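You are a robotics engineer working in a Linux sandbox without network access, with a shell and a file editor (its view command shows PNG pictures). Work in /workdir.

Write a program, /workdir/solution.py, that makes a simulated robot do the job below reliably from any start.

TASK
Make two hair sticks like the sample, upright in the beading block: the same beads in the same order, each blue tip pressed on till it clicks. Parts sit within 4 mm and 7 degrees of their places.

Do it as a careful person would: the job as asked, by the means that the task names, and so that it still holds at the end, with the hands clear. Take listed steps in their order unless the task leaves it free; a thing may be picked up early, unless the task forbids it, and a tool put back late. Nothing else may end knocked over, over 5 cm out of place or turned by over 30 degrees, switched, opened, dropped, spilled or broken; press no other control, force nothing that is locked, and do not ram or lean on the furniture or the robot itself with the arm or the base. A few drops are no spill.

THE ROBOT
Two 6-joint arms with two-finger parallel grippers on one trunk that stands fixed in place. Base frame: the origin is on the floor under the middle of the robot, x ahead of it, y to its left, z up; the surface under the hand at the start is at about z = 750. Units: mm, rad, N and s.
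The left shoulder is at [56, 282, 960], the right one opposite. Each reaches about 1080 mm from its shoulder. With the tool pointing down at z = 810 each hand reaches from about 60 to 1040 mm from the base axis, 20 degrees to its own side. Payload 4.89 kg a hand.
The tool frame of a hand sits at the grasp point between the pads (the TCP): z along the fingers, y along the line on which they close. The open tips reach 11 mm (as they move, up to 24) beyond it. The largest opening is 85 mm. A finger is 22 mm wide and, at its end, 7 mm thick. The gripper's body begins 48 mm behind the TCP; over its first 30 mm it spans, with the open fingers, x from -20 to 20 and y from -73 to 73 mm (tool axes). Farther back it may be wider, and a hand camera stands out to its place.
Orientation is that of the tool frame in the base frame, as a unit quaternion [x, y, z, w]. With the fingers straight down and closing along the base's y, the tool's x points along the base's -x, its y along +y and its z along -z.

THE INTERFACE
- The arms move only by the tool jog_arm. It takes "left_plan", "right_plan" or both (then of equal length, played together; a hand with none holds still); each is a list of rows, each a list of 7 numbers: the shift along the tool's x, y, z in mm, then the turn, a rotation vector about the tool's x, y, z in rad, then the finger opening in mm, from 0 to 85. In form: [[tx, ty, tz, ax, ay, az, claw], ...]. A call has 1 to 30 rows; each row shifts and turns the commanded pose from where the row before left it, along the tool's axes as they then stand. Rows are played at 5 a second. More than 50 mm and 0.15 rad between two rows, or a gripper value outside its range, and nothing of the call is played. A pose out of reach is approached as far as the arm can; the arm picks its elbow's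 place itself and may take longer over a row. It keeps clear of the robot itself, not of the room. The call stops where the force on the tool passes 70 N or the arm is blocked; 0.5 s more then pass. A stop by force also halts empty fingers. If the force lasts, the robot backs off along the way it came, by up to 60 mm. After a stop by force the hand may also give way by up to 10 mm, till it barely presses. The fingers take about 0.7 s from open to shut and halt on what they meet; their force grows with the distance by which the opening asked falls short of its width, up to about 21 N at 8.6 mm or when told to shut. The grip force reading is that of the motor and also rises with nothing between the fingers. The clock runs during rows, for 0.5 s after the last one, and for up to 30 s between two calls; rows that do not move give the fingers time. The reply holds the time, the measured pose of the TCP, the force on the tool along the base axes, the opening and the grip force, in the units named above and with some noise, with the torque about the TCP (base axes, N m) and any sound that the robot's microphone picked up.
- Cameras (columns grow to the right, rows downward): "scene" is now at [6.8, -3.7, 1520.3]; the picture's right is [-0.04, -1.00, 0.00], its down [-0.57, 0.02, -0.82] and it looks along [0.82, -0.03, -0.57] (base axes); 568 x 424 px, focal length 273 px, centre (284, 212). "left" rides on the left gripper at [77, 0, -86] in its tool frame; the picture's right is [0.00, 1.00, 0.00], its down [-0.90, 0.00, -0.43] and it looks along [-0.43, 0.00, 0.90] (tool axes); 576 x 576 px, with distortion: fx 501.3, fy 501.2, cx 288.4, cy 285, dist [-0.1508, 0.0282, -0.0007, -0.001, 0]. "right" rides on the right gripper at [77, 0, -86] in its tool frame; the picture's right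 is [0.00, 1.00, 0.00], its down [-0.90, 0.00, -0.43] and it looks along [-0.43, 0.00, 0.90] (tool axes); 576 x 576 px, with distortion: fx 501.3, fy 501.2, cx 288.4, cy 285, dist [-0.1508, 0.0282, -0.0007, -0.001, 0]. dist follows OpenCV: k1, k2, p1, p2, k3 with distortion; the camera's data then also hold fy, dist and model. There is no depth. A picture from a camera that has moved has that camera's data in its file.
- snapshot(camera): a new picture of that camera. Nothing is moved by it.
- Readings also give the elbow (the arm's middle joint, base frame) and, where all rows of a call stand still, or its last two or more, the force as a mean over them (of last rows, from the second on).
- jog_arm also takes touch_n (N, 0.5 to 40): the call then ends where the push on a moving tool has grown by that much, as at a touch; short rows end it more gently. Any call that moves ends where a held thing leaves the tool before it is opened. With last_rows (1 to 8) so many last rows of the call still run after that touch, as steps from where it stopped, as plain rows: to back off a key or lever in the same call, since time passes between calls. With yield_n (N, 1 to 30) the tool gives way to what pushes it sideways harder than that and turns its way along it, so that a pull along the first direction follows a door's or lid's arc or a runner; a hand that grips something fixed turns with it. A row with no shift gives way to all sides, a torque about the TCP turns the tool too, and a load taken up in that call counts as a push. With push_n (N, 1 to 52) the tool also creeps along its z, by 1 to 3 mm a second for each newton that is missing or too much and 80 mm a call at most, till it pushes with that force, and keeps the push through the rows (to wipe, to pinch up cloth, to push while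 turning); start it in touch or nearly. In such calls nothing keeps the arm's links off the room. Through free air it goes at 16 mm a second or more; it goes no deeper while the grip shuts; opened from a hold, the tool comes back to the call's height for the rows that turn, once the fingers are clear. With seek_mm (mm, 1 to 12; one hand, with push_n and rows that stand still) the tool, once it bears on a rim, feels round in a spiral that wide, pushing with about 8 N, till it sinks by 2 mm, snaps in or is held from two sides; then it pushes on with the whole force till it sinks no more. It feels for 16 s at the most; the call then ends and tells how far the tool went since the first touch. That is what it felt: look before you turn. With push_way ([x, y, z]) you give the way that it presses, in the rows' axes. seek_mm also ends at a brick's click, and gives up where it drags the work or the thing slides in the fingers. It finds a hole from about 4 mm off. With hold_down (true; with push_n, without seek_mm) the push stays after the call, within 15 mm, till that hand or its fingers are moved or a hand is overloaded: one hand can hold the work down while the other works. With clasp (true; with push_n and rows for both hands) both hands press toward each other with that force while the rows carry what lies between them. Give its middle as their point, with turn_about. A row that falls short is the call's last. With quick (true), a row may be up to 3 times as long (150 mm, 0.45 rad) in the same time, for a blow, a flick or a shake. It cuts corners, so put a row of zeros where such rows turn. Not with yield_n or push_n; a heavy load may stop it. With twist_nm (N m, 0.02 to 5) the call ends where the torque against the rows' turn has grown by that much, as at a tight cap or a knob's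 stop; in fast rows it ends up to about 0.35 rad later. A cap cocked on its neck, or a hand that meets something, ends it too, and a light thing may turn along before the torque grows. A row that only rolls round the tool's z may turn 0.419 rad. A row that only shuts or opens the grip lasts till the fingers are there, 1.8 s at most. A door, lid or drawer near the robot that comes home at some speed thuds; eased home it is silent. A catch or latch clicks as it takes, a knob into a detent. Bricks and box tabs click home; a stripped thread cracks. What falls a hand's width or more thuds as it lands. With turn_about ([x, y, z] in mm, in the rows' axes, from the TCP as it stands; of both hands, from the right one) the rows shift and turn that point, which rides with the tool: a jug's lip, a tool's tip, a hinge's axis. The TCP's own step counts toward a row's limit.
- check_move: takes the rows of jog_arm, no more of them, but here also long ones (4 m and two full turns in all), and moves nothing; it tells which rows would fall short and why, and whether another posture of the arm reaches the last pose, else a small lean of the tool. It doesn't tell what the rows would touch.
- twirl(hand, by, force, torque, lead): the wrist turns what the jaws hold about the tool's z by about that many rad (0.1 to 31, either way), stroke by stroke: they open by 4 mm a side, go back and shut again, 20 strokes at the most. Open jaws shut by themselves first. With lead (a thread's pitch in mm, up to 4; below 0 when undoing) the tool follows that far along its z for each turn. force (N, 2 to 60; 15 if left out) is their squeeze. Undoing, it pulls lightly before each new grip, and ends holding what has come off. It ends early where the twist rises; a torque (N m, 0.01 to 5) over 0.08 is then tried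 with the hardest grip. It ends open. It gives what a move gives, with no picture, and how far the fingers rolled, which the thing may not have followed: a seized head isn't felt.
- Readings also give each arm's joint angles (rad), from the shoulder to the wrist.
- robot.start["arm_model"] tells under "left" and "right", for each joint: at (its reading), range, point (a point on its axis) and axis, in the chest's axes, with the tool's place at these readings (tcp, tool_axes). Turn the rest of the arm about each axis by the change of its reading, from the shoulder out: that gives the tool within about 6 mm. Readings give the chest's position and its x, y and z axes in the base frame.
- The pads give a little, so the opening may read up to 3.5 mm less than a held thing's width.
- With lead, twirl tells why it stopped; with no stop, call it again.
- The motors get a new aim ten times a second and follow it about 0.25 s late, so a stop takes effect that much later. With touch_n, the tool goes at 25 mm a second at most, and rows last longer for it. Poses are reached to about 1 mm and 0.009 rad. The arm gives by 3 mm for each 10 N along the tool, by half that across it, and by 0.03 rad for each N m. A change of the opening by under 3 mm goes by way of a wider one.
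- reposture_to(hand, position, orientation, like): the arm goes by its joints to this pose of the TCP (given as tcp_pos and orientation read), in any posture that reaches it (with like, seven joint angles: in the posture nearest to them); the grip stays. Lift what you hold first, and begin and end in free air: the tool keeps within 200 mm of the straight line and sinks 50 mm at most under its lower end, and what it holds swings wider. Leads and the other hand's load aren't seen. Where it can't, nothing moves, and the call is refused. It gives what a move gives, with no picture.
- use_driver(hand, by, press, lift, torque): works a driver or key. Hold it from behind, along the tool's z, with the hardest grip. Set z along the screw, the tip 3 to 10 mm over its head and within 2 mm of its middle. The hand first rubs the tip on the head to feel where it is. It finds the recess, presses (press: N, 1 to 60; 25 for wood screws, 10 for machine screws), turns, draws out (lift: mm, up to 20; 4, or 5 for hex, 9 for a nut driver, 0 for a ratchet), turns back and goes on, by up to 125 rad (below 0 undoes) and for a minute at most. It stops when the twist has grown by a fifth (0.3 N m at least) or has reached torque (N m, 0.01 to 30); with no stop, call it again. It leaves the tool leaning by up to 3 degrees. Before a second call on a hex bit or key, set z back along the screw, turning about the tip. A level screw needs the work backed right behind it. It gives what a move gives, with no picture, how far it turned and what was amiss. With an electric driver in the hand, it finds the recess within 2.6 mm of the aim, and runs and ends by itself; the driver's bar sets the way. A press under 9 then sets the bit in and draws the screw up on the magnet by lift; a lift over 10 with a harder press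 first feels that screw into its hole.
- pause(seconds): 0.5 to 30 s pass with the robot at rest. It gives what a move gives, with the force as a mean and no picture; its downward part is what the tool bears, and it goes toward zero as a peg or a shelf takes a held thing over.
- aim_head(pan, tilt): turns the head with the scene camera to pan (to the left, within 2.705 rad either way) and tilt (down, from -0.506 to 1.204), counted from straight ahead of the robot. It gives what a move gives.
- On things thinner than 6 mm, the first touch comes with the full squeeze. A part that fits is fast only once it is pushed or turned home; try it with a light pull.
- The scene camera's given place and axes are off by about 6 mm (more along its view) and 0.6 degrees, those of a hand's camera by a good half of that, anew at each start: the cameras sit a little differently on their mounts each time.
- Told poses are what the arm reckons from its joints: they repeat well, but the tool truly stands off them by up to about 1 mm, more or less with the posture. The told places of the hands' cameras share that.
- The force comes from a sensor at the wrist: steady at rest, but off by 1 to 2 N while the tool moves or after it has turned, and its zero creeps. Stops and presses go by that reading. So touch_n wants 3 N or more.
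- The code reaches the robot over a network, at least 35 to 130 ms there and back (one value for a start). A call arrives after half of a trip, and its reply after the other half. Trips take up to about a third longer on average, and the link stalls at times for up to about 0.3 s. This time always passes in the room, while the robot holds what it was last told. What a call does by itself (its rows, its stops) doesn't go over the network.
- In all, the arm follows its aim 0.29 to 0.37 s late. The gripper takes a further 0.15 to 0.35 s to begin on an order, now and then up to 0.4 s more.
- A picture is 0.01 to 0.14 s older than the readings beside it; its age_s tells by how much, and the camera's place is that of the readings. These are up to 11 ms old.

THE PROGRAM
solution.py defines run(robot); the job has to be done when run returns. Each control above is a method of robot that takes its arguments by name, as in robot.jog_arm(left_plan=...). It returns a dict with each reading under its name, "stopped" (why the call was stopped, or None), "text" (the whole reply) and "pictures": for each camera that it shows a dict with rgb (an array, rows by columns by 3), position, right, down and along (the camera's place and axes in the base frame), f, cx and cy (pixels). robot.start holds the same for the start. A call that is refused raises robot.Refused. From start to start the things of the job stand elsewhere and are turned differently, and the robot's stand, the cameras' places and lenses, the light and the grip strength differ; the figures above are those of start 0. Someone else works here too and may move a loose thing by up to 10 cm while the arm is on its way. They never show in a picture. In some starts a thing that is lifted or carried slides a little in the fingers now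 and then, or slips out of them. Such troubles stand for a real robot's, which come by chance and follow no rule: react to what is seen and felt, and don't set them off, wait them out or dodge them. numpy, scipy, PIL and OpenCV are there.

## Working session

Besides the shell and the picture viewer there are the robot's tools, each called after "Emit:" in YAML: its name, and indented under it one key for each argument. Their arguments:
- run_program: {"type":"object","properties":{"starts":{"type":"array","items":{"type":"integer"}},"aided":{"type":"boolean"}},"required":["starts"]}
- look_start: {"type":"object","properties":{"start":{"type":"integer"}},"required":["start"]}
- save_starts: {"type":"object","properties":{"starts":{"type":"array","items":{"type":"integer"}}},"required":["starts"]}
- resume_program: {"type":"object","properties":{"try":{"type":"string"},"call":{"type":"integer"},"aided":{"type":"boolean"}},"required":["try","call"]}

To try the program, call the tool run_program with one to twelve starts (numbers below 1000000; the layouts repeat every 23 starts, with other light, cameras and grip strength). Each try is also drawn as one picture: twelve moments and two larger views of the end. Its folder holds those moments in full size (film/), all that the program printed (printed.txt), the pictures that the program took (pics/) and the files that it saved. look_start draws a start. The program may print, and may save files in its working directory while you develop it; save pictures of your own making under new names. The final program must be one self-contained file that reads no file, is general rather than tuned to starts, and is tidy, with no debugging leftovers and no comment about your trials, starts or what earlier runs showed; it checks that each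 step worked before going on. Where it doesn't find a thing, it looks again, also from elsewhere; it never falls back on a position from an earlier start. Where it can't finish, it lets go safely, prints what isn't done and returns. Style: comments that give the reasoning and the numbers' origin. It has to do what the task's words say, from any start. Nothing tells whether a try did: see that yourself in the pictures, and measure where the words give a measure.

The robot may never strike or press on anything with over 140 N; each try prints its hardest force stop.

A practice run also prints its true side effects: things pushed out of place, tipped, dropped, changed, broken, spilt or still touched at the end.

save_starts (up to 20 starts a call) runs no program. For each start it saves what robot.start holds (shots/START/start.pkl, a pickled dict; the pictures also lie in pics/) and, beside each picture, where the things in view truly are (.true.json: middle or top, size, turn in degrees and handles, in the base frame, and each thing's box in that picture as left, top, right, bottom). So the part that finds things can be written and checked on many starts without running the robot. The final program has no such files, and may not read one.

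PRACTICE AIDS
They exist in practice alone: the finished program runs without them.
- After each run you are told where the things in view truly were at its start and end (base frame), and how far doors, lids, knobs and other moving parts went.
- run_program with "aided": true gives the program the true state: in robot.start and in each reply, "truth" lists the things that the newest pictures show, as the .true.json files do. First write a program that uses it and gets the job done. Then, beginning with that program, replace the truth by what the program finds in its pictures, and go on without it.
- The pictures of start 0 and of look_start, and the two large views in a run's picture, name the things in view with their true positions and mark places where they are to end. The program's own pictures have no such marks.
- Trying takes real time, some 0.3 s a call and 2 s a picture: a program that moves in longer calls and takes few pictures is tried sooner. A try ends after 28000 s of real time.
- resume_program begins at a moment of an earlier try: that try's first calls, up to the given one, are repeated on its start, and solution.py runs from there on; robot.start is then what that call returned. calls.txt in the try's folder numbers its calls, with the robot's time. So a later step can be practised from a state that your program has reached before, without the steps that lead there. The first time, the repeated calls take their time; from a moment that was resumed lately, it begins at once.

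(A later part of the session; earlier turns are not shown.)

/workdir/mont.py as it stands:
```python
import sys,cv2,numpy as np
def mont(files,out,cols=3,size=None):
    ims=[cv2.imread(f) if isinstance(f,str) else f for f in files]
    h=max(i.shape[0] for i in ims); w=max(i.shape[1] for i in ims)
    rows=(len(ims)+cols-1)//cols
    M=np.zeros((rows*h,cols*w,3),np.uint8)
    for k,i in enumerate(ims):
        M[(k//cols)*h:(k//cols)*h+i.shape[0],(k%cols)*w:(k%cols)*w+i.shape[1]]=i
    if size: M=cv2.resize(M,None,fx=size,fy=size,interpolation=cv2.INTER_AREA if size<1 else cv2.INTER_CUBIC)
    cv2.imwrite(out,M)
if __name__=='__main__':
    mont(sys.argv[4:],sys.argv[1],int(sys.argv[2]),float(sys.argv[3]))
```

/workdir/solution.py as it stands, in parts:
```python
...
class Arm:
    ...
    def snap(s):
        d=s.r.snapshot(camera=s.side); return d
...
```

View /workdir/pics/a.png

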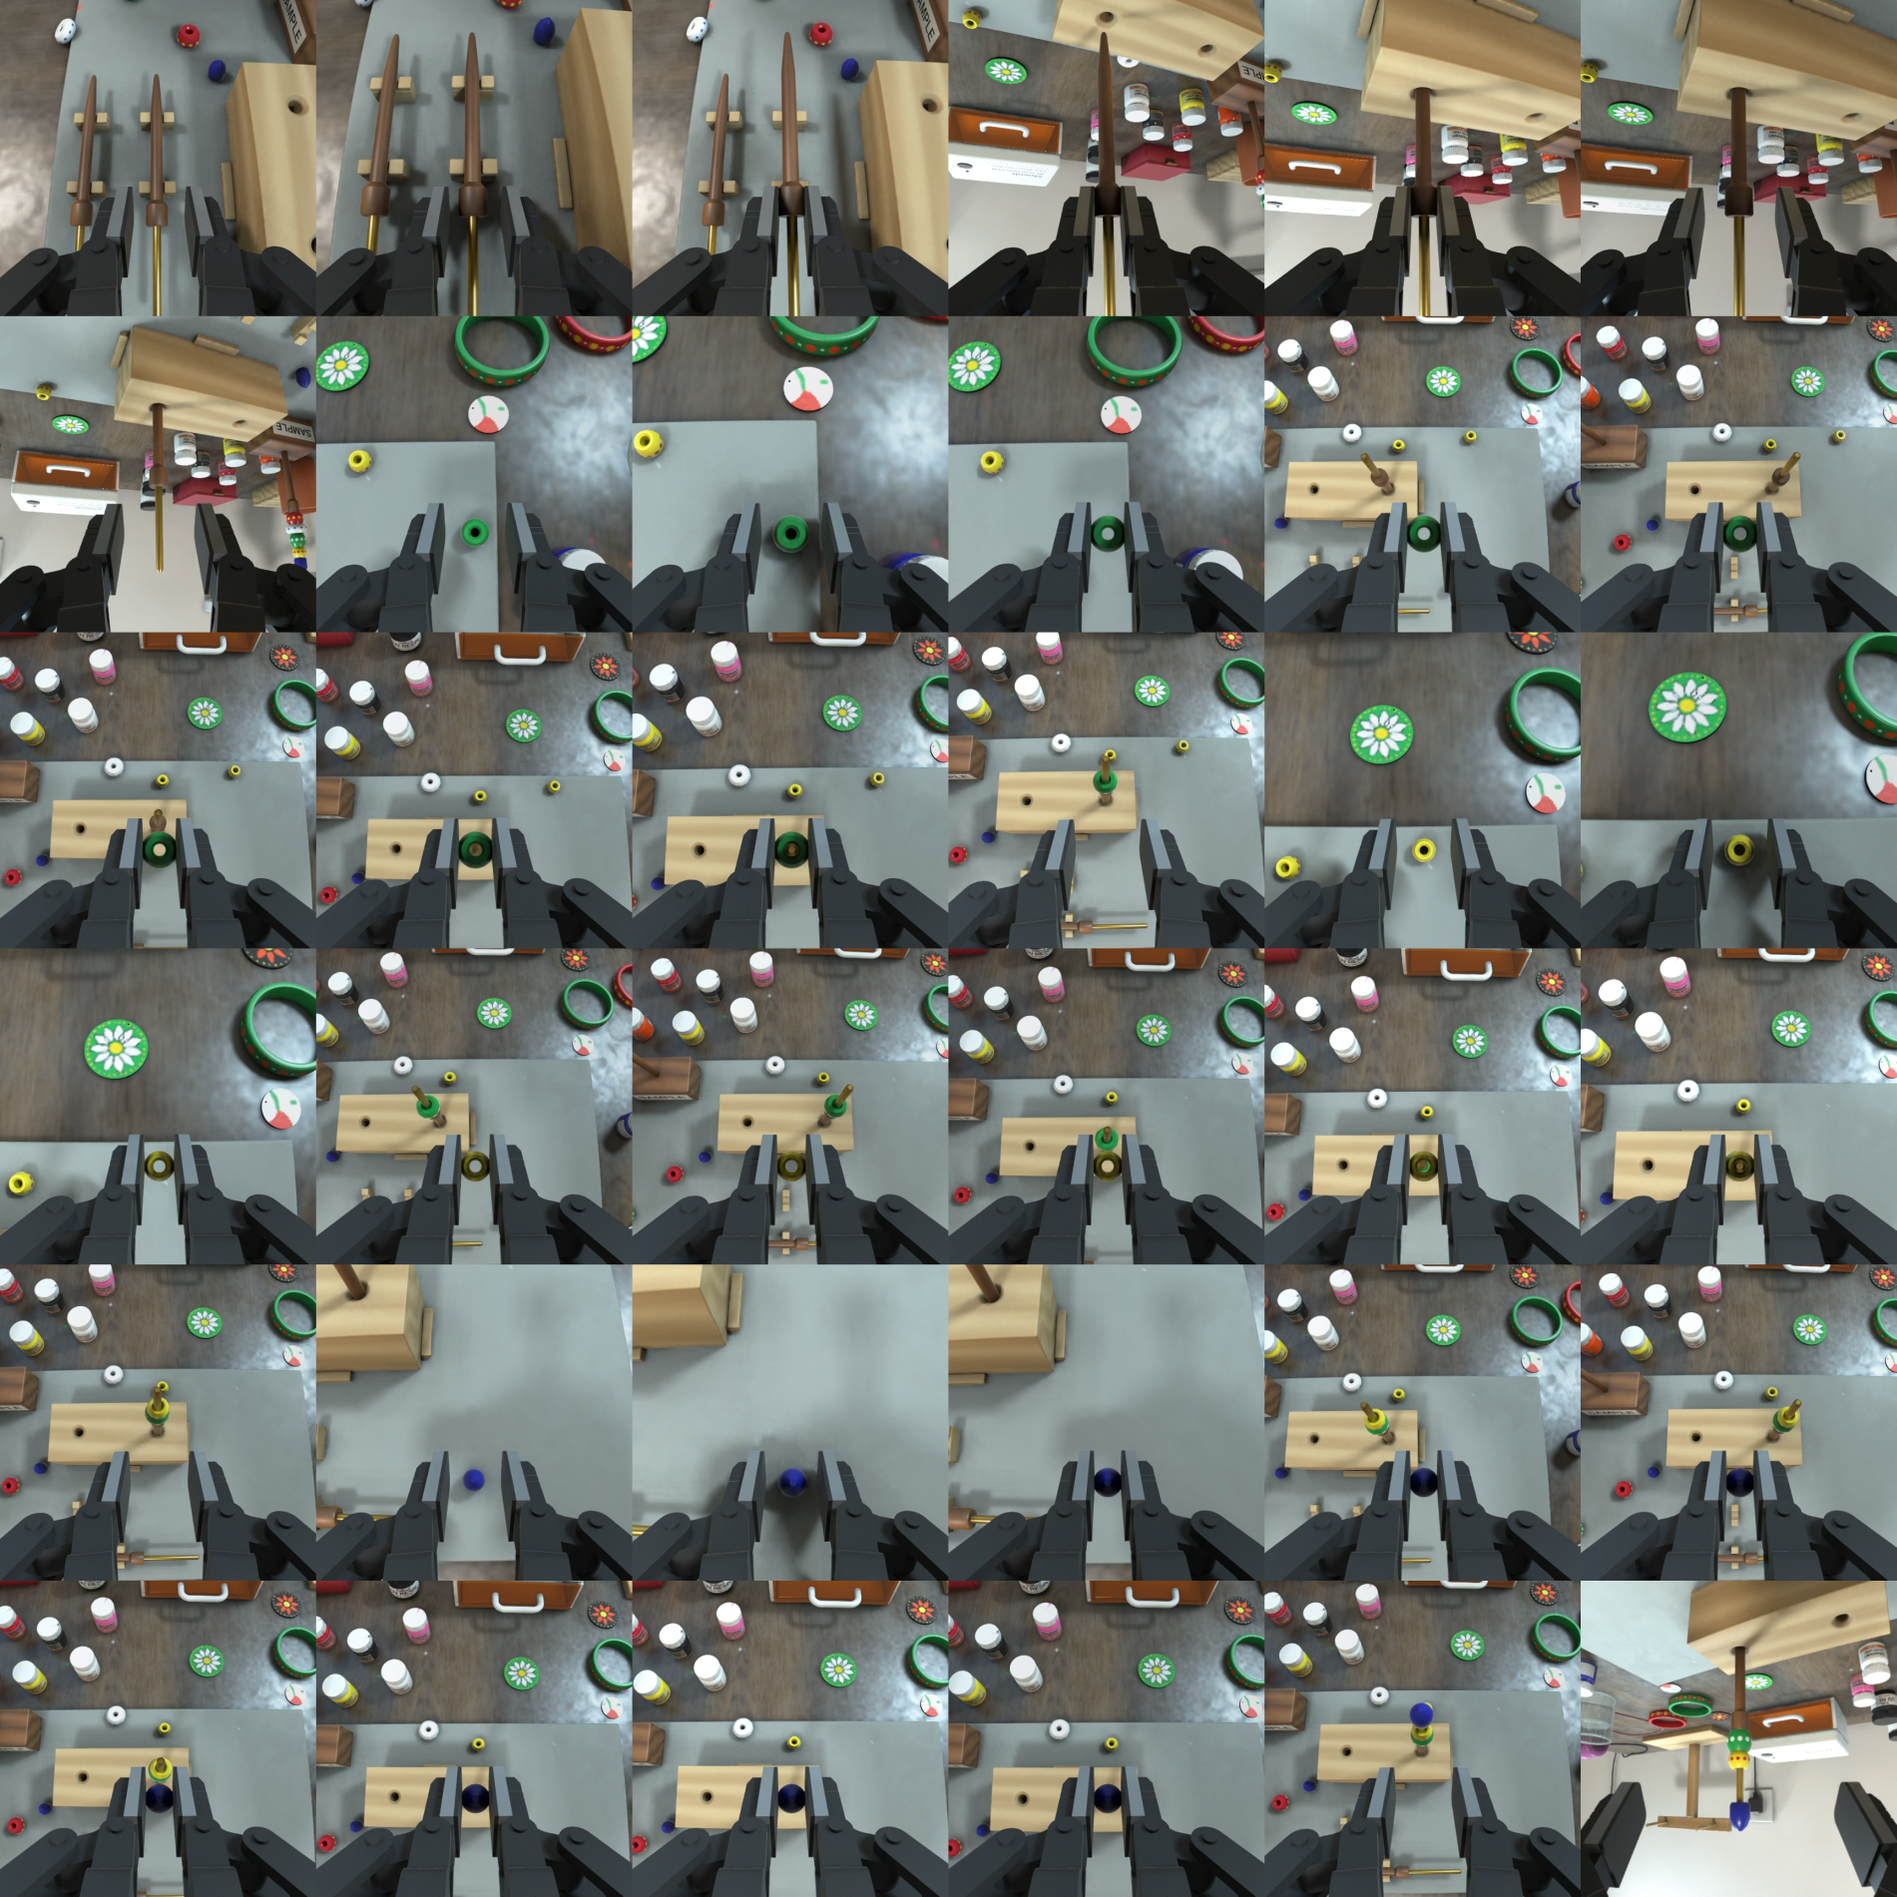

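```bash
mkdir -p /workdir/src; cd /workdir; cat > src/a_head.py <<'E'
"""Make two beaded hair sticks like the sample, upright in the beading block.

1. Find the block, and calibrate each hand camera on the block's two holes.
2. Photograph the table: loose parts, the sample's order of beads, what stands about.
3. Stand the sticks in the holes, thread the beads, press the tips on till they snap.
4. Check both sticks against the sample.

The pins lie at the edge of the arms' reach, so the tool nearly always leans.
Every grasp is chosen together with the pose in which the thing is put in
place. One arm works while the other waits at its side.

Units are mm, rad and N, in the base frame unless said otherwise. A pose is a
position and a 3 x 3 matrix whose columns are the tool's axes.
"""
import itertools
from dataclasses import dataclass, field
from functools import cached_property

import cv2
import numpy as np
from scipy.optimize import least_squares
from scipy.spatial.transform import Rotation

UP = np.array([0.0, 0.0, 1.0])
DEG = np.pi / 180

# ---------------------------------------------------------------------------
# The things' sizes, measured in close pictures. Their places are always seen.
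# ---------------------------------------------------------------------------
TABLE_Z = 750.0
BOARD_Z = TABLE_Z + 8
BLOCK_Z = BOARD_Z + 52
HOLE_PITCH = 80.0
HOLE_DEPTH = 44.0

# Along a stick, from its wooden point to the end of its brass pin.
COLLAR_END = 110.0
STICK_LENGTH = 169.0
STICK_PROFILE = np.array([(0, 1.2), (15, 2.8), (38, 4.2), (94, 4.2), (97, 6.8), (109.5, 6.8),
                          (110, 2.4), (166, 2.4), (169, 1.0)])  # (distance, radius)
STACK_Z = BLOCK_Z - HOLE_DEPTH + COLLAR_END  # where a standing stick's first bead rests
PIN_Z = BLOCK_Z - HOLE_DEPTH + STICK_LENGTH


class Setback(Exception):
    """A step did not work out. The caller may look again and retry."""


# ---------------------------------------------------------------------------
# Geometry. Most functions take single vectors as well as stacks of them.
# ---------------------------------------------------------------------------
def norm(v):
    return np.linalg.norm(v, axis=-1)


def unit(v):
    v = np.asarray(v, float)
    return v / np.maximum(norm(v), 1e-9)[..., None]


def dot(a, b):
    return (a * b).sum(-1)


def across(v, axis):
    """The unit vector nearest to v that is square to a unit axis."""
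    return unit(v - dot(v, axis)[..., None] * axis)


def heading(angle):
    return np.stack([np.cos(angle), np.sin(angle), np.zeros_like(angle)], -1)


def at_height(point, z):
    return np.array([point[0], point[1], z], float)


def turn(rotvec):
    return Rotation.from_rotvec(rotvec).as_matrix()


def rotvec(matrix):
    return Rotation.from_matrix(matrix).as_rotvec()


def tool_axes(closing, lean):
    """Tool axes with the fingers closing along `closing`.

    At lean 0 the fingers point as far down as they can. A positive lean brings
    the camera above the fingers, a negative one under the hand.
    """
    down = across(-UP, closing)
    lean = np.asarray(lean)[..., None]
    z = np.cos(lean) * down + np.sin(lean) * np.cross(closing, down)
    y = np.broadcast_to(closing, z.shape)
    return np.stack([np.cross(y, z), y, z], -1)


def grid(*values):
    """All combinations of the values, as one flat array for each argument."""
    return [m.ravel() for m in np.meshgrid(*values, indexing="ij")]


E
cat > src/b_hand.py <<'E'
# ---------------------------------------------------------------------------
# The hand's shape, in the tool frame
# ---------------------------------------------------------------------------
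OPEN = 85.0
PAD_HALF_WIDTH = 11.0
CAMERA_PLACE = np.array([77.0, 0.0, -86.0])
CAMERA_AXES = unit([[0, 1, 0], [-0.902, 0, -0.431], [-0.431, 0, 0.902]])  # right, down, along


def finger_reach(gap):
    """How far the fingers end beyond the TCP: 11 open, 24 shut, on a 57.5 mm link."""
    return np.sqrt(57.5 ** 2 - (gap / 2 - 5.7) ** 2) - 33.0


def hand_boxes(gap):
    """Boxes (x, y and z range) round the fingertips, and round the rest of the hand."""
    end, inner = finger_reach(gap), gap / 2

    def pair(half_width, thickness, start, stop):
        return [((-half_width, half_width), (side * inner, side * (inner + thickness)),
                 (end - start, end - stop)) for side in (1, -1)]

    tips = pair(PAD_HALF_WIDTH, 7.5, 38, 0) + pair(8, 14, 38, 5)  # pads, their backing
    rest = pair(20, 16, 62, 37) + pair(14, 38, 62, 40)  # inner and outer links
    rest += [((-20, 20), (-74, 74), (-80, end - 62)),  # knuckles
             ((-55, 42), (-44, 44), (-150, -80)),  # motor housing
             ((40, 98), (-16, 16), (-125, -80)),  # camera on its bracket
             ((-48, 48), (-48, 48), (-290, -150))]  # last wrist link
    return tips, rest


def box_points(boxes, spacing):
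    """Points on the faces of boxes."""
    clouds = []
    for box in boxes:
        points = np.stack(grid(*[np.linspace(a, b, int(abs(b - a) / spacing) + 2) for a, b in box]), -1)
        clouds.append(points[np.isclose(points[:, :, None], box).any((1, 2))])
    return np.concatenate(clouds)


def placed(points, position, axes):
    """Tool-frame points in the base frame, for one pose or a stack of poses."""
    return position[..., None, :] + points @ np.swapaxes(axes, -1, -2)


E
cat > src/c_view.py <<'E'
# ---------------------------------------------------------------------------
# Pictures
# ---------------------------------------------------------------------------
def sample(image, pixels):
    """The image's values at pixel positions of any shape; 0 outside of it."""
    flat = pixels.reshape(-1, 2).astype(np.float32)
    padded = np.pad(flat, ((0, -len(flat) % 1024), (0, 0)))  # remap wants a map of modest width
    values = cv2.remap(image, padded.reshape(-1, 1024, 2), None, cv2.INTER_LINEAR)
    return values.reshape(len(padded), -1)[:len(flat)].reshape(pixels.shape[:-1] + image.shape[2:])


def blur(image, sigma):
    return cv2.GaussianBlur(image.astype(np.float32), (0, 0), sigma)


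class View:
    """One picture of a hand camera, with its geometry."""

    def __init__(self, picture, gap, mount):
        self.rgb = np.ascontiguousarray(picture["rgb"], np.uint8)
        self.gap = gap
        self.focal = np.array([picture["f"], picture.get("fy", picture["f"])])
        self.middle = np.array([picture["cx"], picture["cy"]])
        self.distortion = np.array(picture.get("dist", np.zeros(5)), float)
        self.told_place = np.array(picture["position"], float)
        self.told_axes = turn(rotvec(np.array([picture[k] for k in ("right", "down", "along")], float)))
        self.set_mount(mount)

    def set_mount(self, mount):
        """Correct the told pose by a shift and a turn, both in the camera's own axes."""
        self.place = self.told_place + mount[:3] @ self.told_axes
        self.axes = turn(mount[3:]).T @ self.told_axes

    def lens(self, local):
        """Pixels of points given in the camera's axes (OpenCV's distortion model)."""
        depth = np.maximum(local[..., 2], 1.0)
        x, y = np.clip(local[..., 0] / depth, -2, 2), np.clip(local[..., 1] / depth, -2, 2)
        k1, k2, p1, p2, k3 = self.distortion
        r2 = np.minimum(x * x + y * y, 1.2)  # past the picture's corners the polynomial folds back
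        radial = 1 + r2 * (k1 + r2 * (k2 + r2 * k3))
        bent = [x * radial + 2 * p1 * x * y + p2 * (r2 + 2 * x * x),
                y * radial + 2 * p2 * x * y + p1 * (r2 + 2 * y * y)]
        return np.stack(bent, -1) * self.focal + self.middle

    def project(self, points):
        return self.lens((points - self.place) @ self.axes.T)

    def on_plane(self, pixels, z):
        """Where the pixels' rays meet the level z."""
        pixels = np.asarray(pixels, float)
        bent = ((pixels - self.middle) / self.focal).reshape(-1, 1, 2)
        flat = cv2.undistortPoints(bent, np.eye(3), self.distortion)[:, 0]
        rays = np.c_[flat, np.ones(len(flat))] @ self.axes
        reach = (z - self.place[2]) / np.minimum(rays[:, 2], -1e-3)
        return (self.place + rays * reach[:, None]).reshape(pixels.shape[:-1] + (3,))

    def scale(self, point):
        """Pixels per mm at a point."""
        return self.focal[0] / norm(point - self.place)

    @cached_property
    def unhidden(self):
        """1 where the picture shows the room, 0 on the hand's own fingers."""
        mask = np.ones(self.rgb.shape[:2], np.uint8)
        tips, rest = hand_boxes(self.gap)
        for box in tips + rest[:4]:
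            corners = (np.stack(grid(*box), -1) - CAMERA_PLACE) @ CAMERA_AXES.T
            pixels = self.project(self.told_place + corners @ self.told_axes)
            cv2.fillConvexPoly(mask, cv2.convexHull(pixels.astype(np.int32)), 0)
        return cv2.erode(mask, np.ones((11, 11), np.uint8), borderValue=0)

    def shows(self, points):
        return sample(self.unhidden, self.project(points)) > 0


E
cat > src/f_terrain.py <<'E'
# ---------------------------------------------------------------------------
# What the arms must keep clear of
# ---------------------------------------------------------------------------
class Terrain:
    """The height of everything within the arms' reach, on a 1 mm grid.

    With heights alone, the way straight up from a free pose is always free.
    """
    CORNER = np.array([200.0, -800.0])
    SHAPE = (1100, 1600)

    def __init__(self, heights):
        self.heights = np.broadcast_to(heights, self.SHAPE).astype(np.float32, order="C")
        self.widened = {}

    def footprint(self, corners, radius=0.0):
        """The cells within `radius` of the convex hull of some points."""
        mask = np.zeros(self.SHAPE, np.uint8)
        cells = np.round(np.atleast_2d(corners)[:, :2] - self.CORNER)[:, ::-1].astype(np.int32)
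        hull = cv2.convexHull(np.ascontiguousarray(cells))
        cv2.fillConvexPoly(mask, hull, 1)
        if radius:
            cv2.polylines(mask, [np.repeat(hull, 2, 0)], True, 1, int(round(2 * radius)))
        return mask > 0

    def add(self, corners, top, radius=0.0):
        cells = self.footprint(corners, radius)
        self.heights[cells] = np.maximum(self.heights[cells], top)
        self.widened.clear()

    def cells(self, points):
        index = np.clip(np.rint(points[..., :2] - self.CORNER).astype(int), 0, np.array(self.SHAPE) - 1)
        return index[..., 0], index[..., 1]

    def headroom(self, points, margin):
        """How far points lie above all that is within `margin` of them sideways."""
        if margin not in self.widened:
            disc = cv2.getStructuringElement(cv2.MORPH_ELLIPSE, (2 * margin + 1,) * 2)
            self.widened[margin] = cv2.dilate(self.heights, disc)
        return points[..., 2] - self.widened[margin][self.cells(points)]


E
cat > src/g_arm.py <<'E'
# ---------------------------------------------------------------------------
# The arms
# ---------------------------------------------------------------------------
# Link lengths, from robot.start["arm_model"].
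UPPER_ARM, FOREARM, WRIST_OFFSET, WRIST_LINK, HAND_LENGTH = 425.0, 392.0, 134.0, 100.0, 242.0
STRETCH_LIMIT = UPPER_ARM + FOREARM - 8  # leaves the elbow bent by 16 degrees
ROLL_LIMIT = 3.0  # the last joint ends at 3.054
ROW_TURN = 0.13  # a row may turn by 0.15


@dataclass
class Posture:
    """How an arm stands for a stack of tool poses."""
    reachable: np.ndarray
    stretch: np.ndarray  # distance from the shoulder to the first wrist joint
    roll: np.ndarray  # angle of the last joint
    balls: np.ndarray  # centres of balls that enclose the arm, from the fingers to the elbow

    # The forearm's housing reaches some 85 mm past the first wrist joint.
    RADII = np.array([55, 80, 30, 60, 65, 65, 90, 65, 65, 65, 80])
    BEYOND_HAND = slice(5, 9)


class Arm:
    """One arm with its hand and camera."""

    def __init__(self, robot, name):
        self.robot, self.name = robot, name
        self.side = 1 if name == "left" else -1
        self.shoulder = np.add(robot.start["chest position"], robot.start["arm_model"][name]["point"][0])
        self.other = None
        self.mount = np.zeros(6)  # see View.set_mount
        self.load = np.zeros((0, 3))  # tool-frame points of a held thing that sticks out
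        self.read(robot.start)
        self.aim = self.position, self.axes  # rows count from the commanded pose
        self.claw = min(self.gap, OPEN)

    def read(self, reply):
        self.reply = reply
        self.position = np.array(reply[self.name + "_tcp_pos"], float)
        self.axes = Rotation.from_quat(reply[self.name + "_orientation"]).as_matrix()
        self.force = np.array(reply[self.name + "_ft_force"], float)
        self.gap = reply[self.name + "_finger_gap"]
        self.roll = reply[self.name + "_joint angles"][-1]

    def look(self):
        picture = self.robot.snapshot(camera=self.name)["pictures"][self.name]
        return View(picture, self.gap, self.mount)

    # Kinematics and clearance, for stacks of poses.

    def wrist(self, positions, pointing):
        """The wrist's centre, the normal of the arm's plane and the wrist link's direction."""
        centre = positions - HAND_LENGTH * pointing
        out = centre - self.shoulder
        aside = np.arcsin(np.minimum(WRIST_OFFSET / norm(out[..., :2]), 1))
        normal = heading(np.arctan2(out[..., 1], out[..., 0]) + self.side * aside + np.pi / 2)
        return centre, normal, np.cross(across(pointing, normal), normal)

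    def posture(self, positions, axes):
        x, z = axes[..., 0], axes[..., 2]
        centre, normal, link = self.wrist(positions, z)
        inner = centre - WRIST_LINK * link
        outer = inner + self.side * WRIST_OFFSET * normal
        stretch = norm(outer - self.shoulder)
        line = unit(outer - self.shoulder)
        along = (stretch ** 2 + UPPER_ARM ** 2 - FOREARM ** 2) / (2 * stretch)
        rise = np.sqrt(np.maximum(UPPER_ARM ** 2 - along ** 2, 0))
        elbow = self.shoulder + along[..., None] * line + rise[..., None] * across(UP, line)
        roll = np.arctan2(self.side * dot(np.cross(link, x), z), -dot(link, x))
        # The wrist is singular where the tool points along the plane's normal.
        reachable = ((stretch < STRETCH_LIMIT) & (stretch > 220) & (abs(roll) < ROLL_LIMIT)
                     & (abs(dot(z, normal)) < np.cos(20 * DEG)))
        balls = [positions - 15 * z, positions - 70 * z, positions + 82 * x - 97 * z, positions - 160 * z,
                 centre, inner] + [outer + t * (elbow - outer) for t in (0, 0.25, 0.5, 0.75, 1)]
        return Posture(reachable, stretch, roll, np.stack(balls, -2))

    def rolled(self, positions, pointing, roll):
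        """The tool axes that go with a direction of the fingers and an angle of the last joint."""
        link = self.wrist(positions, pointing)[2]
        roll = np.asarray(roll)[..., None]
        x = self.side * np.sin(roll) * np.cross(pointing, link) - np.cos(roll) * link
        return np.stack([x, np.cross(pointing, x), pointing], -1)

    def can_stand(self, terrain, positions, axes, gap, margin=12, fingertips=True):
        """Which poses the arm reaches with `margin` mm to spare from everything."""
        posture = self.posture(positions, axes)
        others = self.other.posture(self.other.position, self.other.axes).balls
        apart = norm(posture.balls[:, :, None] - others) - Posture.RADII[:, None] - Posture.RADII
        good = posture.reachable & (apart.min((1, 2)) > margin)
        tips, rest = hand_boxes(gap)
        hand = box_points(rest, 16)
        if fingertips:
            hand = np.concatenate([hand, box_points(tips, 12), self.load])
        dip, round_about = grid(np.array([25, 50, 70, 88]) * DEG, np.arange(0, 360, 24) * DEG)
        underside = heading(round_about) * np.cos(dip)[:, None] - UP * np.sin(dip)[:, None]
        links = Posture.BEYOND_HAND
        for some in np.array_split(np.flatnonzero(good), good.sum() // 300 + 1):  # bounds the memory
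            arm = posture.balls[some, links, None] + Posture.RADII[links, None, None] * underside
            room = np.minimum(terrain.headroom(placed(hand, positions[some], axes[some]), margin).min(1),
                              terrain.headroom(arm, 12).min((1, 2)))
            good[some] = room > margin / 2
        return good

    # Moving.

    def play(self, poses, **options):
        """Move through poses, one to a row. Returns why the arm stopped early, or None."""
        for first in range(0, len(poses), 30):
            rows = []
            position, axes = self.aim
            for to_position, to_axes in poses[first:first + 30]:
                row = [*(axes.T @ (to_position - position)), *rotvec(axes.T @ to_axes), self.claw]
                rows.append([float(value) for value in row])
                position, axes = to_position, to_axes
            self.read(self.robot.jog_arm(**{self.name + "_plan": rows}, **options))
            if self.reply["stopped"]:
                self.aim = self.position, self.axes
                return self.reply["stopped"]
            self.aim = position, axes
        return None

    def line(self, position, axes=None, step=20.0, **options):
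        """Move straight to a pose, `step` mm to a row. Returns as play does."""
        start, start_axes = self.aim
        swing = np.zeros(3) if axes is None else rotvec(start_axes.T @ axes)
        rows = int(max(norm(position - start) / step, norm(swing) / ROW_TURN)) + 1
        return self.play([(start + (position - start) * t, start_axes @ turn(swing * t))
                          for t in np.arange(1, rows + 1) / rows], **options)

    def settle(self, rows=1):
        """Stand still, so that the lagging arm arrives and a picture fits its readings."""
        self.play([self.aim] * rows)

    def set_claw(self, opening):
        self.claw = float(opening)
        self.settle(2)

    def sweep(self, corners, spacing):
        """Poses along straight legs between corners (position, finger direction, roll).

        The last joint's angle is interpolated rather than the orientation, so
        the wrist takes the way round that stays within its range.
        """
        legs = []
        for (p0, z0, roll0), (p1, z1, roll1) in zip(corners, corners[1:]):
            # Moving sideways swings the arm, and the tool with it: 1 rad in 350 mm at the most.
            swing = abs(roll1 - roll0) + 1.3 * np.arccos(np.clip(z0 @ z1, -1, 1)) + norm(p1 - p0) / 350
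            rows = int(max(norm(p1 - p0) / spacing, swing / ROW_TURN)) + 1
            t = np.arange(1, rows + 1)[:, None] / rows
            positions = p0 + (p1 - p0) * t
            legs.append((positions, self.rolled(positions, unit(z0 + (z1 - z0) * t),
                                                roll0 + (roll1 - roll0) * t[:, 0])))
        return np.concatenate([p for p, _ in legs]), np.concatenate([a for _, a in legs])

    def ways(self, position, axes):
        """Ways to a pose as lists of corners, the short and low ones first."""
        ends = [(p, a[:, 2], float(self.posture(p, a).roll)) for p, a in (self.aim, (position, axes))]
        ways = [ends]
        levels = np.arange(min(ends[0][0][2], position[2]), 1100, 45)
        for level, back, back_at_end, rise in itertools.product(levels, (0, 70, 160), (0, 70, 160), (0, 1)):
            # Drawing back toward the shoulder gains reach, and room to turn the hand in.
            sides = []
            for (p, z, roll), pull in zip(ends, (back, back_at_end)):
                high = at_height(p, max(level, p[2]))
                sides.append([(high if rise else p, z, roll),
                              (high + pull * across(self.shoulder - p, UP), z, roll)])
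            ways.append([ends[0], *sides[0], *sides[1][::-1], ends[1]])
        ways = [[b for a, b in zip([None] + way, way) if a is None or norm(b[0] - a[0]) > 0 or b[1] is not a[1]]
                for way in ways]
        return sorted(ways, key=lambda way: sum(norm(b[0] - a[0]) for a, b in zip(way, way[1:])))

    def travel(self, terrain, position, axes, claw=None):
        """Go to a pose through free air."""
        gap = self.gap if claw is None else max(self.gap, claw)
        for corners in self.ways(position, axes):
            positions, turns = self.sweep(corners, 12)
            # Both ends may lie close to things; the way between them keeps its distance.
            between = np.minimum(norm(positions - self.aim[0]), norm(positions - position)) > 30
            if (self.posture(positions, turns).reachable.all()
                    and self.can_stand(terrain, positions[between], turns[between], gap).all()
                    and self.can_stand(terrain, positions[~between], turns[~between], gap, 3).all()):
                break
        else:
            raise Setback(f"the {self.name} arm has no free way to {position.round()}")
        if claw is not None:
            self.claw = float(claw)
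        poses = list(zip(*self.sweep(corners, 30)))
        stopped = self.play(poses + poses[-1:])
        if stopped or norm(self.position - position) > 4:
            self.aim = self.position, self.axes
            raise Setback(f"the {self.name} arm did not arrive: {stopped or 'it fell short'}")

    def park(self, terrain):
        """Wait in front of the shoulder, high above the table and out of the other arm's way."""
        position = self.shoulder + (420, 0, 110)
        if norm(self.position - position) > 5:
            roll = np.clip(self.roll, -2.8, 2.8)
            self.travel(terrain, position, self.rolled(position, unit([0.3, 0, -1]), roll))

    def viewpoints(self, terrain, target, distance, spread=0.0, wanted=-UP):
        """The best poses for pictures of a target, as (cost, positions, axes), or None.

        The camera looks along `wanted` as nearly as it can. With a spread there are
        three poses that differ by shifts alone, that far round the line of sight.
        """
        facing, lean = grid(np.arange(0, 360, 10) * DEG, np.arange(-54, 67, 8) * DEG)
        axes = tool_axes(heading(facing), lean)
        ring = heading(np.array([30, 150, 270]) * DEG) * spread if spread else np.zeros((1, 3))
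        in_tool = CAMERA_PLACE + (distance * UP - ring) @ CAMERA_AXES
        positions = placed(-in_tool, target, axes)
        cameras = positions + (axes @ CAMERA_PLACE)[:, None]
        sight = target + unit(cameras - target)[:, :, None] * np.arange(25, distance, 4.0)[:, None]
        blocked = (terrain.headroom(sight, 6).min(2) < 0).sum(1)
        posture = self.posture(positions[:, 0], axes)
        cost = (np.arccos(np.clip(axes @ CAMERA_AXES[2] @ wanted, -1, 1)) ** 2 * 4 + blocked
                + 0.12 * abs(posture.roll - self.roll) + np.maximum(posture.stretch - 740, 0) / 150)
        good = np.arange(len(axes))
        for k in range(len(ring)):
            good = good[self.can_stand(terrain, positions[good, k], axes[good], OPEN)]
        if not len(good):
            return None
        best = good[np.argmin(cost[good])]
        return cost[best], positions[best], axes[best]

    def photograph(self, terrain, positions, axes):
        views = []
        for position in positions:
            self.travel(terrain, position, axes)
            if self.claw < OPEN:
                self.set_claw(OPEN)
            views.append(self.look())
        return views


E
cat > dev/rec.py <<'E'
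# ---- development recorder (not part of the final program)
import pickle as _pickle, time as _time
class Rec:
    def __init__(s,robot):
        s._r=robot; s.start=robot.start; s.Refused=robot.Refused; s.log=[]; s.tag=''; s.truth=robot.start.get('truth'); s.seen={}
        if 'arm_model' not in s.start: s.start['arm_model']={'left':{'point':[[60,420,0]]},'right':{'point':[[60,-420,0]]}}
        s.note(robot.start)
    def note(s,d):
        for t in d.get('truth') or []:
            if not any(k[0]==t['name'] and np.linalg.norm(np.subtract(k[1],t['centre']))<5 for k in s.seen): s.seen[(t['name'],tuple(t['centre']))]=t
    def __getattr__(s,n):
        f=getattr(s._r,n)
        def g(**k):
            d=f(**k); s.note(d); s.truth=d.get('truth')
            s.log.append((n,s.tag,{a:b for a,b in k.items() if 'plan' not in a},{a:b for a,b in d.items() if a!='pictures'}))
            return d
        return g
    def save(s): _pickle.dump((s.log,list(s.seen.values())),open('log.pkl','wb'))
E
cat > dev/collect.py <<'E'
def run(robot):
    robot=Rec(robot)
    try: collect(robot)
    finally: robot.save()
def collect(robot):
    L,R=Arm(robot,'left'),Arm(robot,'right'); L.other,R.other=R,L
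    st=min([t['centre'] for t in robot.start['truth'] if t['name']=='hair stick'])
    B=np.array([st[0]+130,st[1],810.])
    T=Terrain(800.); T.add(B+[[-30,-70,0],[30,70,0],[-30,70,0],[30,-70,0]],810); T.add(B+[57,150,0],947,12); T.add(B+[185,300,0],860,50); T.add(B+[65,-360,0],850,45); T.add(B+[-272,539,0],865,130)
    def shoot(A,tag,*a,**k):
        robot.tag=tag; v=A.viewpoints(T,*a,**k)
        if v is None: print('no view',tag); return
        try: A.photograph(T,*v[1:])
        except Setback as e: print(tag,e)
    for A in (L,R):
        A.other.park(T); s=A.side
        robot.tag='first'; A.photograph(T,[np.array([600,s*130,1090.])],tool_axes(np.array([0,1.,0]),0.))
        out=across(B-A.shoulder,UP); a0=np.arctan2(out[1],out[0])
        for az,lean,dist in ((0,-25,210),(90,5,200),(25,55,170),(45,25,170)):
            ax=tool_axes(heading(a0+(s*az-90)*DEG if lean>0 else a0+90*DEG),lean*DEG)
            p=B-ax@(CAMERA_PLACE+dist*CAMERA_AXES[2]); robot.tag='calib'
            if az==90:
                ax=turn(np.cross(out,UP)*25*DEG)@tool_axes(heading(a0+(s*az-90)*DEG),20*DEG); p=B-ax@(CAMERA_PLACE+dist*CAMERA_AXES[2])
            try: A.photograph(T,[p],ax)
            except Setback as e: print('calib',az,e)
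        shoot(A,'near',B+[-290,s*240,-60],520,32)
        shoot(A,'far',B+[10,s*200,-60],440,32)
    parts=[t for t in robot.seen.values() if 'bead' in t['name'].split() or t['name']=='pointed tip']
    print(len(parts),'parts')
    for A in (R,L):
        A.other.park(T)
        for t in parts:
            c=np.array(t['centre'])
            if (c[1]>0)==(A.side>0) and (t['tilt']!=0 or c[2]<761 or c[0]>B[0]+30 or int(c[0])%3==0): shoot(A,('part',t['name'],t['centre']),c,175,42)
        if (B[1]>0)==(A.side>0): shoot(A,'stick',B+[-105,0,-36],230,45)
    shoot(L,'sample',B+[57,150,95],210,wanted=unit([1,0,-0.3]))
E
cat src/a_head.py src/b_hand.py src/c_view.py src/f_terrain.py src/g_arm.py dev/rec.py dev/collect.py > solution.py
cat > dev/fake.py <<'E'
# kinematic stand-in to catch coding errors before a real try
import pickle,json,sys,numpy as np,time
sys.path.insert(0,'/workdir'); import solution as S
from scipy.spatial.transform import Rotation as Rot
class Fake:
    class Refused(Exception): pass
    def __init__(s,n):
        s.start=pickle.load(open(f'/workdir/shots/{n}/start.pkl','rb')); s.start['truth']=json.load(open(f'/workdir/shots/{n}/pics/000_scene.true.json'))['things']; s.d=dict(s.start); s.rows=0; s.pics=0
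        s.k={h:S.Arm(s,h) for h in('left','right')}
    def jog_arm(s,**k):
        for h in('left','right'):
            p=np.array(s.d[h+'_tcp_pos']); R=Rot.from_quat(s.d[h+'_orientation']).as_matrix()
            for r in k.get(h+'_plan',[]):
                assert np.linalg.norm(r[:3])<50 and np.linalg.norm(r[3:6])<0.15,r
                p=p+R@r[:3]; R=R@S.turn(r[3:6]); s.rows+=1; s.d[h+'_finger_gap']=r[6]
            s.d[h+'_tcp_pos']=p; s.d[h+'_orientation']=Rot.from_matrix(R).as_quat(); s.d[h+'_joint angles']=[float(s.k[h].posture(p,R).roll)]
        return dict(s.d)
    def snapshot(s,camera): s.pics+=1; return dict(s.d)
for n in map(int,sys.argv[1:]):
    t=time.time(); f=Fake(n); S.run(f); print(n,'rows',f.rows,'pics',f.pics,time.time()-t)
E
cd /tmp && python3 /workdir/dev/fake.py 0 3 7 1
```

```text
9 parts
0 rows 384 pics 35 1.7729992866516113
9 parts
no view ('part', 'barrel bead', [945.0, 17.0, 765.0])
no view ('part', 'disc bead', [797.0, 217.0, 757.0])
3 rows 398 pics 41 1.8800227642059326
calib 90 the right arm has no free way to [880. 148. 893.]
calib 45 the right arm has no free way to [894. 156. 870.]
8 parts
no view ('part', 'small bead', [870.0, -147.0, 756.0])
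no view ('part', 'pointed tip', [833.0, -102.0, 757.0])
no view ('part', 'small bead', [767.0, 430.0, 756.0])
no view ('part', 'pointed tip', [744.0, 33.0, 757.0])
7 rows 322 pics 27 1.619988203048706
8 parts
no view ('part', 'pointed tip', [629.0, 91.0, 757.0])
1 rows 414 pics 41 1.9647274017333984
```

```bash
cd /workdir; sed -i 's/T=Terrain(800.);/T=Terrain(780.); T.add(B+[[125,30,0],[125,230,0],[200,30,0],[200,230,0]],792); T.add(B+[0,-275,0],792,18);/; s/c,175,42)/c,185,42)/' dev/collect.py; cat src/a_head.py src/b_hand.py src/c_view.py src/f_terrain.py src/g_arm.py dev/rec.py dev/collect.py > solution.py; cd /tmp && python3 /workdir/dev/fake.py $(seq 0 22) | grep -v parts
```

```text
0 rows 378 pics 35 1.3441414833068848
1 rows 426 pics 44 1.5059475898742676
2 rows 438 pics 47 1.6283588409423828
no view ('part', 'barrel bead', [945.0, 17.0, 765.0])
3 rows 410 pics 44 1.8610639572143555
4 rows 426 pics 41 1.4973509311676025
5 rows 438 pics 47 2.168776273727417
6 rows 448 pics 47 1.957334280014038
calib 90 the right arm has no free way to [880. 148. 893.]
calib 45 the right arm has no free way to [894. 156. 870.]
7 rows 396 pics 39 1.6747822761535645
8 rows 402 pics 41 2.101100444793701
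9 rows 449 pics 50 2.467200994491577
10 rows 427 pics 47 1.48091459274292
no view ('part', 'disc bead', [959.0, -237.0, 755.0])
11 rows 348 pics 29 0.935279369354248
12 rows 377 pics 35 1.2236881256103516
13 rows 390 pics 38 1.33133864402771
14 rows 449 pics 44 1.4744138717651367
15 rows 417 pics 44 2.407898426055908
16 rows 424 pics 47 3.0862622261047363
17 rows 421 pics 44 2.64652156829834
18 rows 444 pics 50 2.448570966720581
19 rows 420 pics 44 2.1586837768554688
no view ('part', 'pointed tip', [959.0, 78.0, 767.0])
20 rows 391 pics 38 1.8247065544128418
21 rows 418 pics 44 2.182156801223755
22 rows 435 pics 47 2.356566905975342
```

Emit:
run_program:
  starts: [1,7,10]
  aided: true

```text
start 1: the program ran to its end; ended at 132 s after 98 calls; force stops 0; side effects: none; picture: runs/008_start1/film.png
truly, at the start (base frame, mm): hair stick middle [695.0, 100.0, 774.0], turned 0.0 degrees; barrel bead middle [745.0, 396.0, 759.0], turned 22.0 degrees; disc bead middle [827.0, 311.0, 763.0], turned 168.0 degrees; round bead middle [703.0, 296.0, 765.0], turned 29.0 degrees; hair stick middle [742.0, 100.0, 774.0], turned 0.0 degrees; barrel bead middle [652.0, -37.0, 759.0], turned -39.0 degrees; disc bead middle [895.0, 60.0, 763.0], turned 174.0 degrees; round bead middle [852.0, -106.0, 765.0], turned -32.0 degrees; pointed tip middle [629.0, 91.0, 757.0], turned -48.0 degrees; pointed tip middle [773.0, -175.0, 760.0], turned 134.0 degrees; painted t-shirt middle [553.0, 639.0, 782.0], its own corners (two of the hem, then the upper outer ends) [[474.0, 635.0, 751.0], [546.0, 643.0, 751.0], [602.0, 541.0, 751.0], [498.0, 716.0, 751.0]], the middle of its top edge [637.0, 617.0, 755.0], 20% lying open; flat paint brush middle [705.0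, 435.0, 754.0], turned -98.0 degrees; resin brush middle [748.0, 476.0, 753.0], turned -98.0 degrees; wooden liner brush middle [715.0, -245.0, 753.0], turned 103.0 degrees; blue paint jar lid middle [825.0, -175.0, 785.0], turned -80.0 degrees; mixing dish middle [840.0, 400.0, 763.0], turned -60.0 degrees
truly, at the end (base frame, mm): hair stick middle [695.0, 100.0, 774.0], turned 0.0 degrees; hair stick middle [742.0, 100.0, 774.0], turned 0.0 degrees; pointed tip middle [773.0, -175.0, 760.0], turned 134.0 degrees; sample middle [882.0, 250.0, 852.0], turned -90.0 degrees; beading block middle [825.0, 100.0, 784.0], turned -90.0 degrees; yellow paint jar lid middle [955.0, 228.0, 785.0], turned -68.0 degrees; orange paint jar lid middle [964.0, 303.0, 785.0], turned -124.0 degrees; yellow paint jar middle [955.0, 228.0, 768.0], turned -68.0 degrees; mixing dish middle [840.0, 400.0, 763.0], turned -60.0 degrees; small project board middle [790.0, 100.0, 762.0], turned -90.0 degrees; orange paint jar middle [964.0, 303.0, 768.0], turned -124.0 degrees; white paint jar lid middle [972.0, 155.0, 785.0], turned -98.0 degrees; white paint jar middle [972.0, 155.0, 768.0], turned -98.0 degrees; black paint jar lid middle [1018.0, 204.0, 785.0], turned -115.0 degrees; flat paint brush middle [705.0, 435.0, 754.0], turned -98.0 degrees; black paint jar middle [1018.0, 204.0, 768.0], turned -115.0 degrees
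truly, parts that move: banding wheel turns from 0 (shut) to 360 (open) degrees: -0 at the start, -0 to -0 on the way, -0 at the end; curing lamp drawer slides from 0 (shut) to 100 (open) mm: 0 at the start, 0 to 0 on the way, 0 at the end
10 parts

start 7: the program ran to its end; ended at 125 s after 94 calls; force stops 0; side effects: none; picture: runs/008_start7/film.png
truly, at the start (base frame, mm): hair stick middle [795.0, 150.0, 774.0], turned 0.0 degrees; barrel bead middle [932.0, 365.0, 765.0], turned 25.0 degrees; disc bead middle [759.0, 81.0, 760.0], turned -17.0 degrees; round bead middle [860.0, 14.0, 765.0], turned -170.0 degrees; small bead middle [767.0, 430.0, 756.0], turned -147.0 degrees; hair stick middle [842.0, 150.0, 774.0], turned 0.0 degrees; disc bead middle [865.0, -28.0, 763.0], turned 84.0 degrees; small bead middle [870.0, -147.0, 756.0], turned -50.0 degrees; pointed tip middle [744.0, 33.0, 757.0], turned -58.0 degrees; pointed tip middle [833.0, -102.0, 757.0], turned 155.0 degrees; polishing cloth middle [671.0, -505.0, 768.0], its own corners [[603.0, -430.0, 755.0], [585.0, -513.0, 756.0], [752.0, -527.0, 751.0], [712.0, -407.0, 751.0]], 24% lying open; wooden liner brush middle [815.0, -195.0, 753.0], turned 103.0 degrees
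truly, at the end (base frame, mm): hair stick middle [795.0, 150.0, 774.0], turned 0.0 degrees; hair stick middle [842.0, 150.0, 774.0], turned 0.0 degrees; sample middle [982.0, 300.0, 852.0], turned -90.0 degrees; beading block middle [925.0, 150.0, 784.0], turned -90.0 degrees; yellow paint jar lid middle [1055.0, 278.0, 785.0], turned -68.0 degrees; orange paint jar lid middle [1064.0, 353.0, 785.0], turned -124.0 degrees; yellow paint jar middle [1055.0, 278.0, 768.0], turned -68.0 degrees; mixing dish middle [940.0, 450.0, 763.0], turned -60.0 degrees; small project board middle [890.0, 150.0, 762.0], turned -90.0 degrees; orange paint jar middle [1064.0, 353.0, 768.0], turned -124.0 degrees; white paint jar lid middle [1072.0, 205.0, 785.0], turned -98.0 degrees; white paint jar middle [1072.0, 205.0, 768.0], turned -98.0 degrees; black paint jar lid middle [1118.0, 254.0, 785.0], turned -115.0 degrees; resin brush middle [838.0, 485.0, 753.0], turned -94.0 degrees; black paint jar middle [1118.0, 254.0, 768.0], turned -115.0 degrees; red paint jar lid middle [1142.0, 322.0, 785.0], turned -49.0 degrees
truly, parts that move: banding wheel turns from 0 (shut) to 360 (open) degrees: -0 at the start, -0 to -0 on the way, -0 at the end
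calib 90 the right arm has no free way to [880. 148. 893.]
calib 45 the right arm has no free way to [894. 156. 870.]
10 parts

start 10: the program ran to its end; ended at 127 s after 97 calls; force stops 0; side effects: none; picture: runs/008_start10/film.png
truly, at the start (base frame, mm): hair stick middle [745.0, 50.0, 774.0], turned 0.0 degrees; barrel bead middle [725.0, 312.0, 757.0], turned 154.0 degrees; disc bead middle [722.0, 237.0, 763.0], turned 165.0 degrees; round bead middle [868.0, 231.0, 765.0], turned 141.0 degrees; small bead middle [792.0, 271.0, 764.0], turned -42.0 degrees; hair stick middle [792.0, 50.0, 774.0], turned 0.0 degrees; barrel bead middle [900.0, -200.0, 759.0], turned 146.0 degrees; disc bead middle [915.0, -74.0, 763.0], turned -9.0 degrees; round bead middle [793.0, -61.0, 765.0], turned 76.0 degrees; small bead middle [950.0, -105.0, 764.0], turned -6.0 degrees; pointed tip middle [935.0, 114.0, 767.0], turned 180.0 degrees; pointed tip middle [786.0, 161.0, 767.0], turned -147.0 degrees; wooden liner brush middle [765.0, -295.0, 753.0], turned 103.0 degrees; blue paint jar lid middle [875.0, -225.0, 785.0], turned -80.0 degrees; cotton bud middle [835.0, -310.0, 752.0], turned 70.0 degrees; blue paint jar middle [875.0, -225.0, 768.0], turned -80.0 degrees
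truly, at the end (base frame, mm): hair stick middle [745.0, 50.0, 774.0], turned 0.0 degrees; hair stick middle [792.0, 50.0, 774.0], turned 0.0 degrees; pointed tip middle [935.0, 114.0, 767.0], turned 180.0 degrees; sample middle [932.0, 200.0, 852.0], turned -90.0 degrees; beading block middle [875.0, 50.0, 784.0], turned -90.0 degrees; yellow paint jar lid middle [1005.0, 178.0, 785.0], turned -68.0 degrees; orange paint jar lid middle [1014.0, 253.0, 785.0], turned -124.0 degrees; yellow paint jar middle [1005.0, 178.0, 768.0], turned -68.0 degrees; mixing dish middle [890.0, 350.0, 763.0], turned -60.0 degrees; small project board middle [840.0, 50.0, 762.0], turned -90.0 degrees; orange paint jar middle [1014.0, 253.0, 768.0], turned -124.0 degrees; white paint jar lid middle [1022.0, 105.0, 785.0], turned -98.0 degrees; white paint jar middle [1022.0, 105.0, 768.0], turned -98.0 degrees; black paint jar lid middle [1068.0, 154.0, 785.0], turned -115.0 degrees; resin brush middle [788.0, 385.0, 753.0], turned -94.0 degrees; flat paint brush middle [755.0, 385.0, 754.0], turned -98.0 degrees
truly, parts that move: banding wheel turns from 0 (shut) to 360 (open) degrees: -0 at the start, -0 to -0 on the way, -0 at the end
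10 parts
```

```bash
cd /workdir; ls runs; R=$(ls -d runs/*start10 | tail -1); ls $R; python3 mont.py pics/a.png 8 0.42 $(ls $R/pics/*.png | tail -n +4)
```

```text
003_start1
004_start7
005_start0
006_start0
007_start0
008_start1
008_start10
008_start7
calls.txt
film
film.png
log.pkl
pics
printed.txt
solution.py
```

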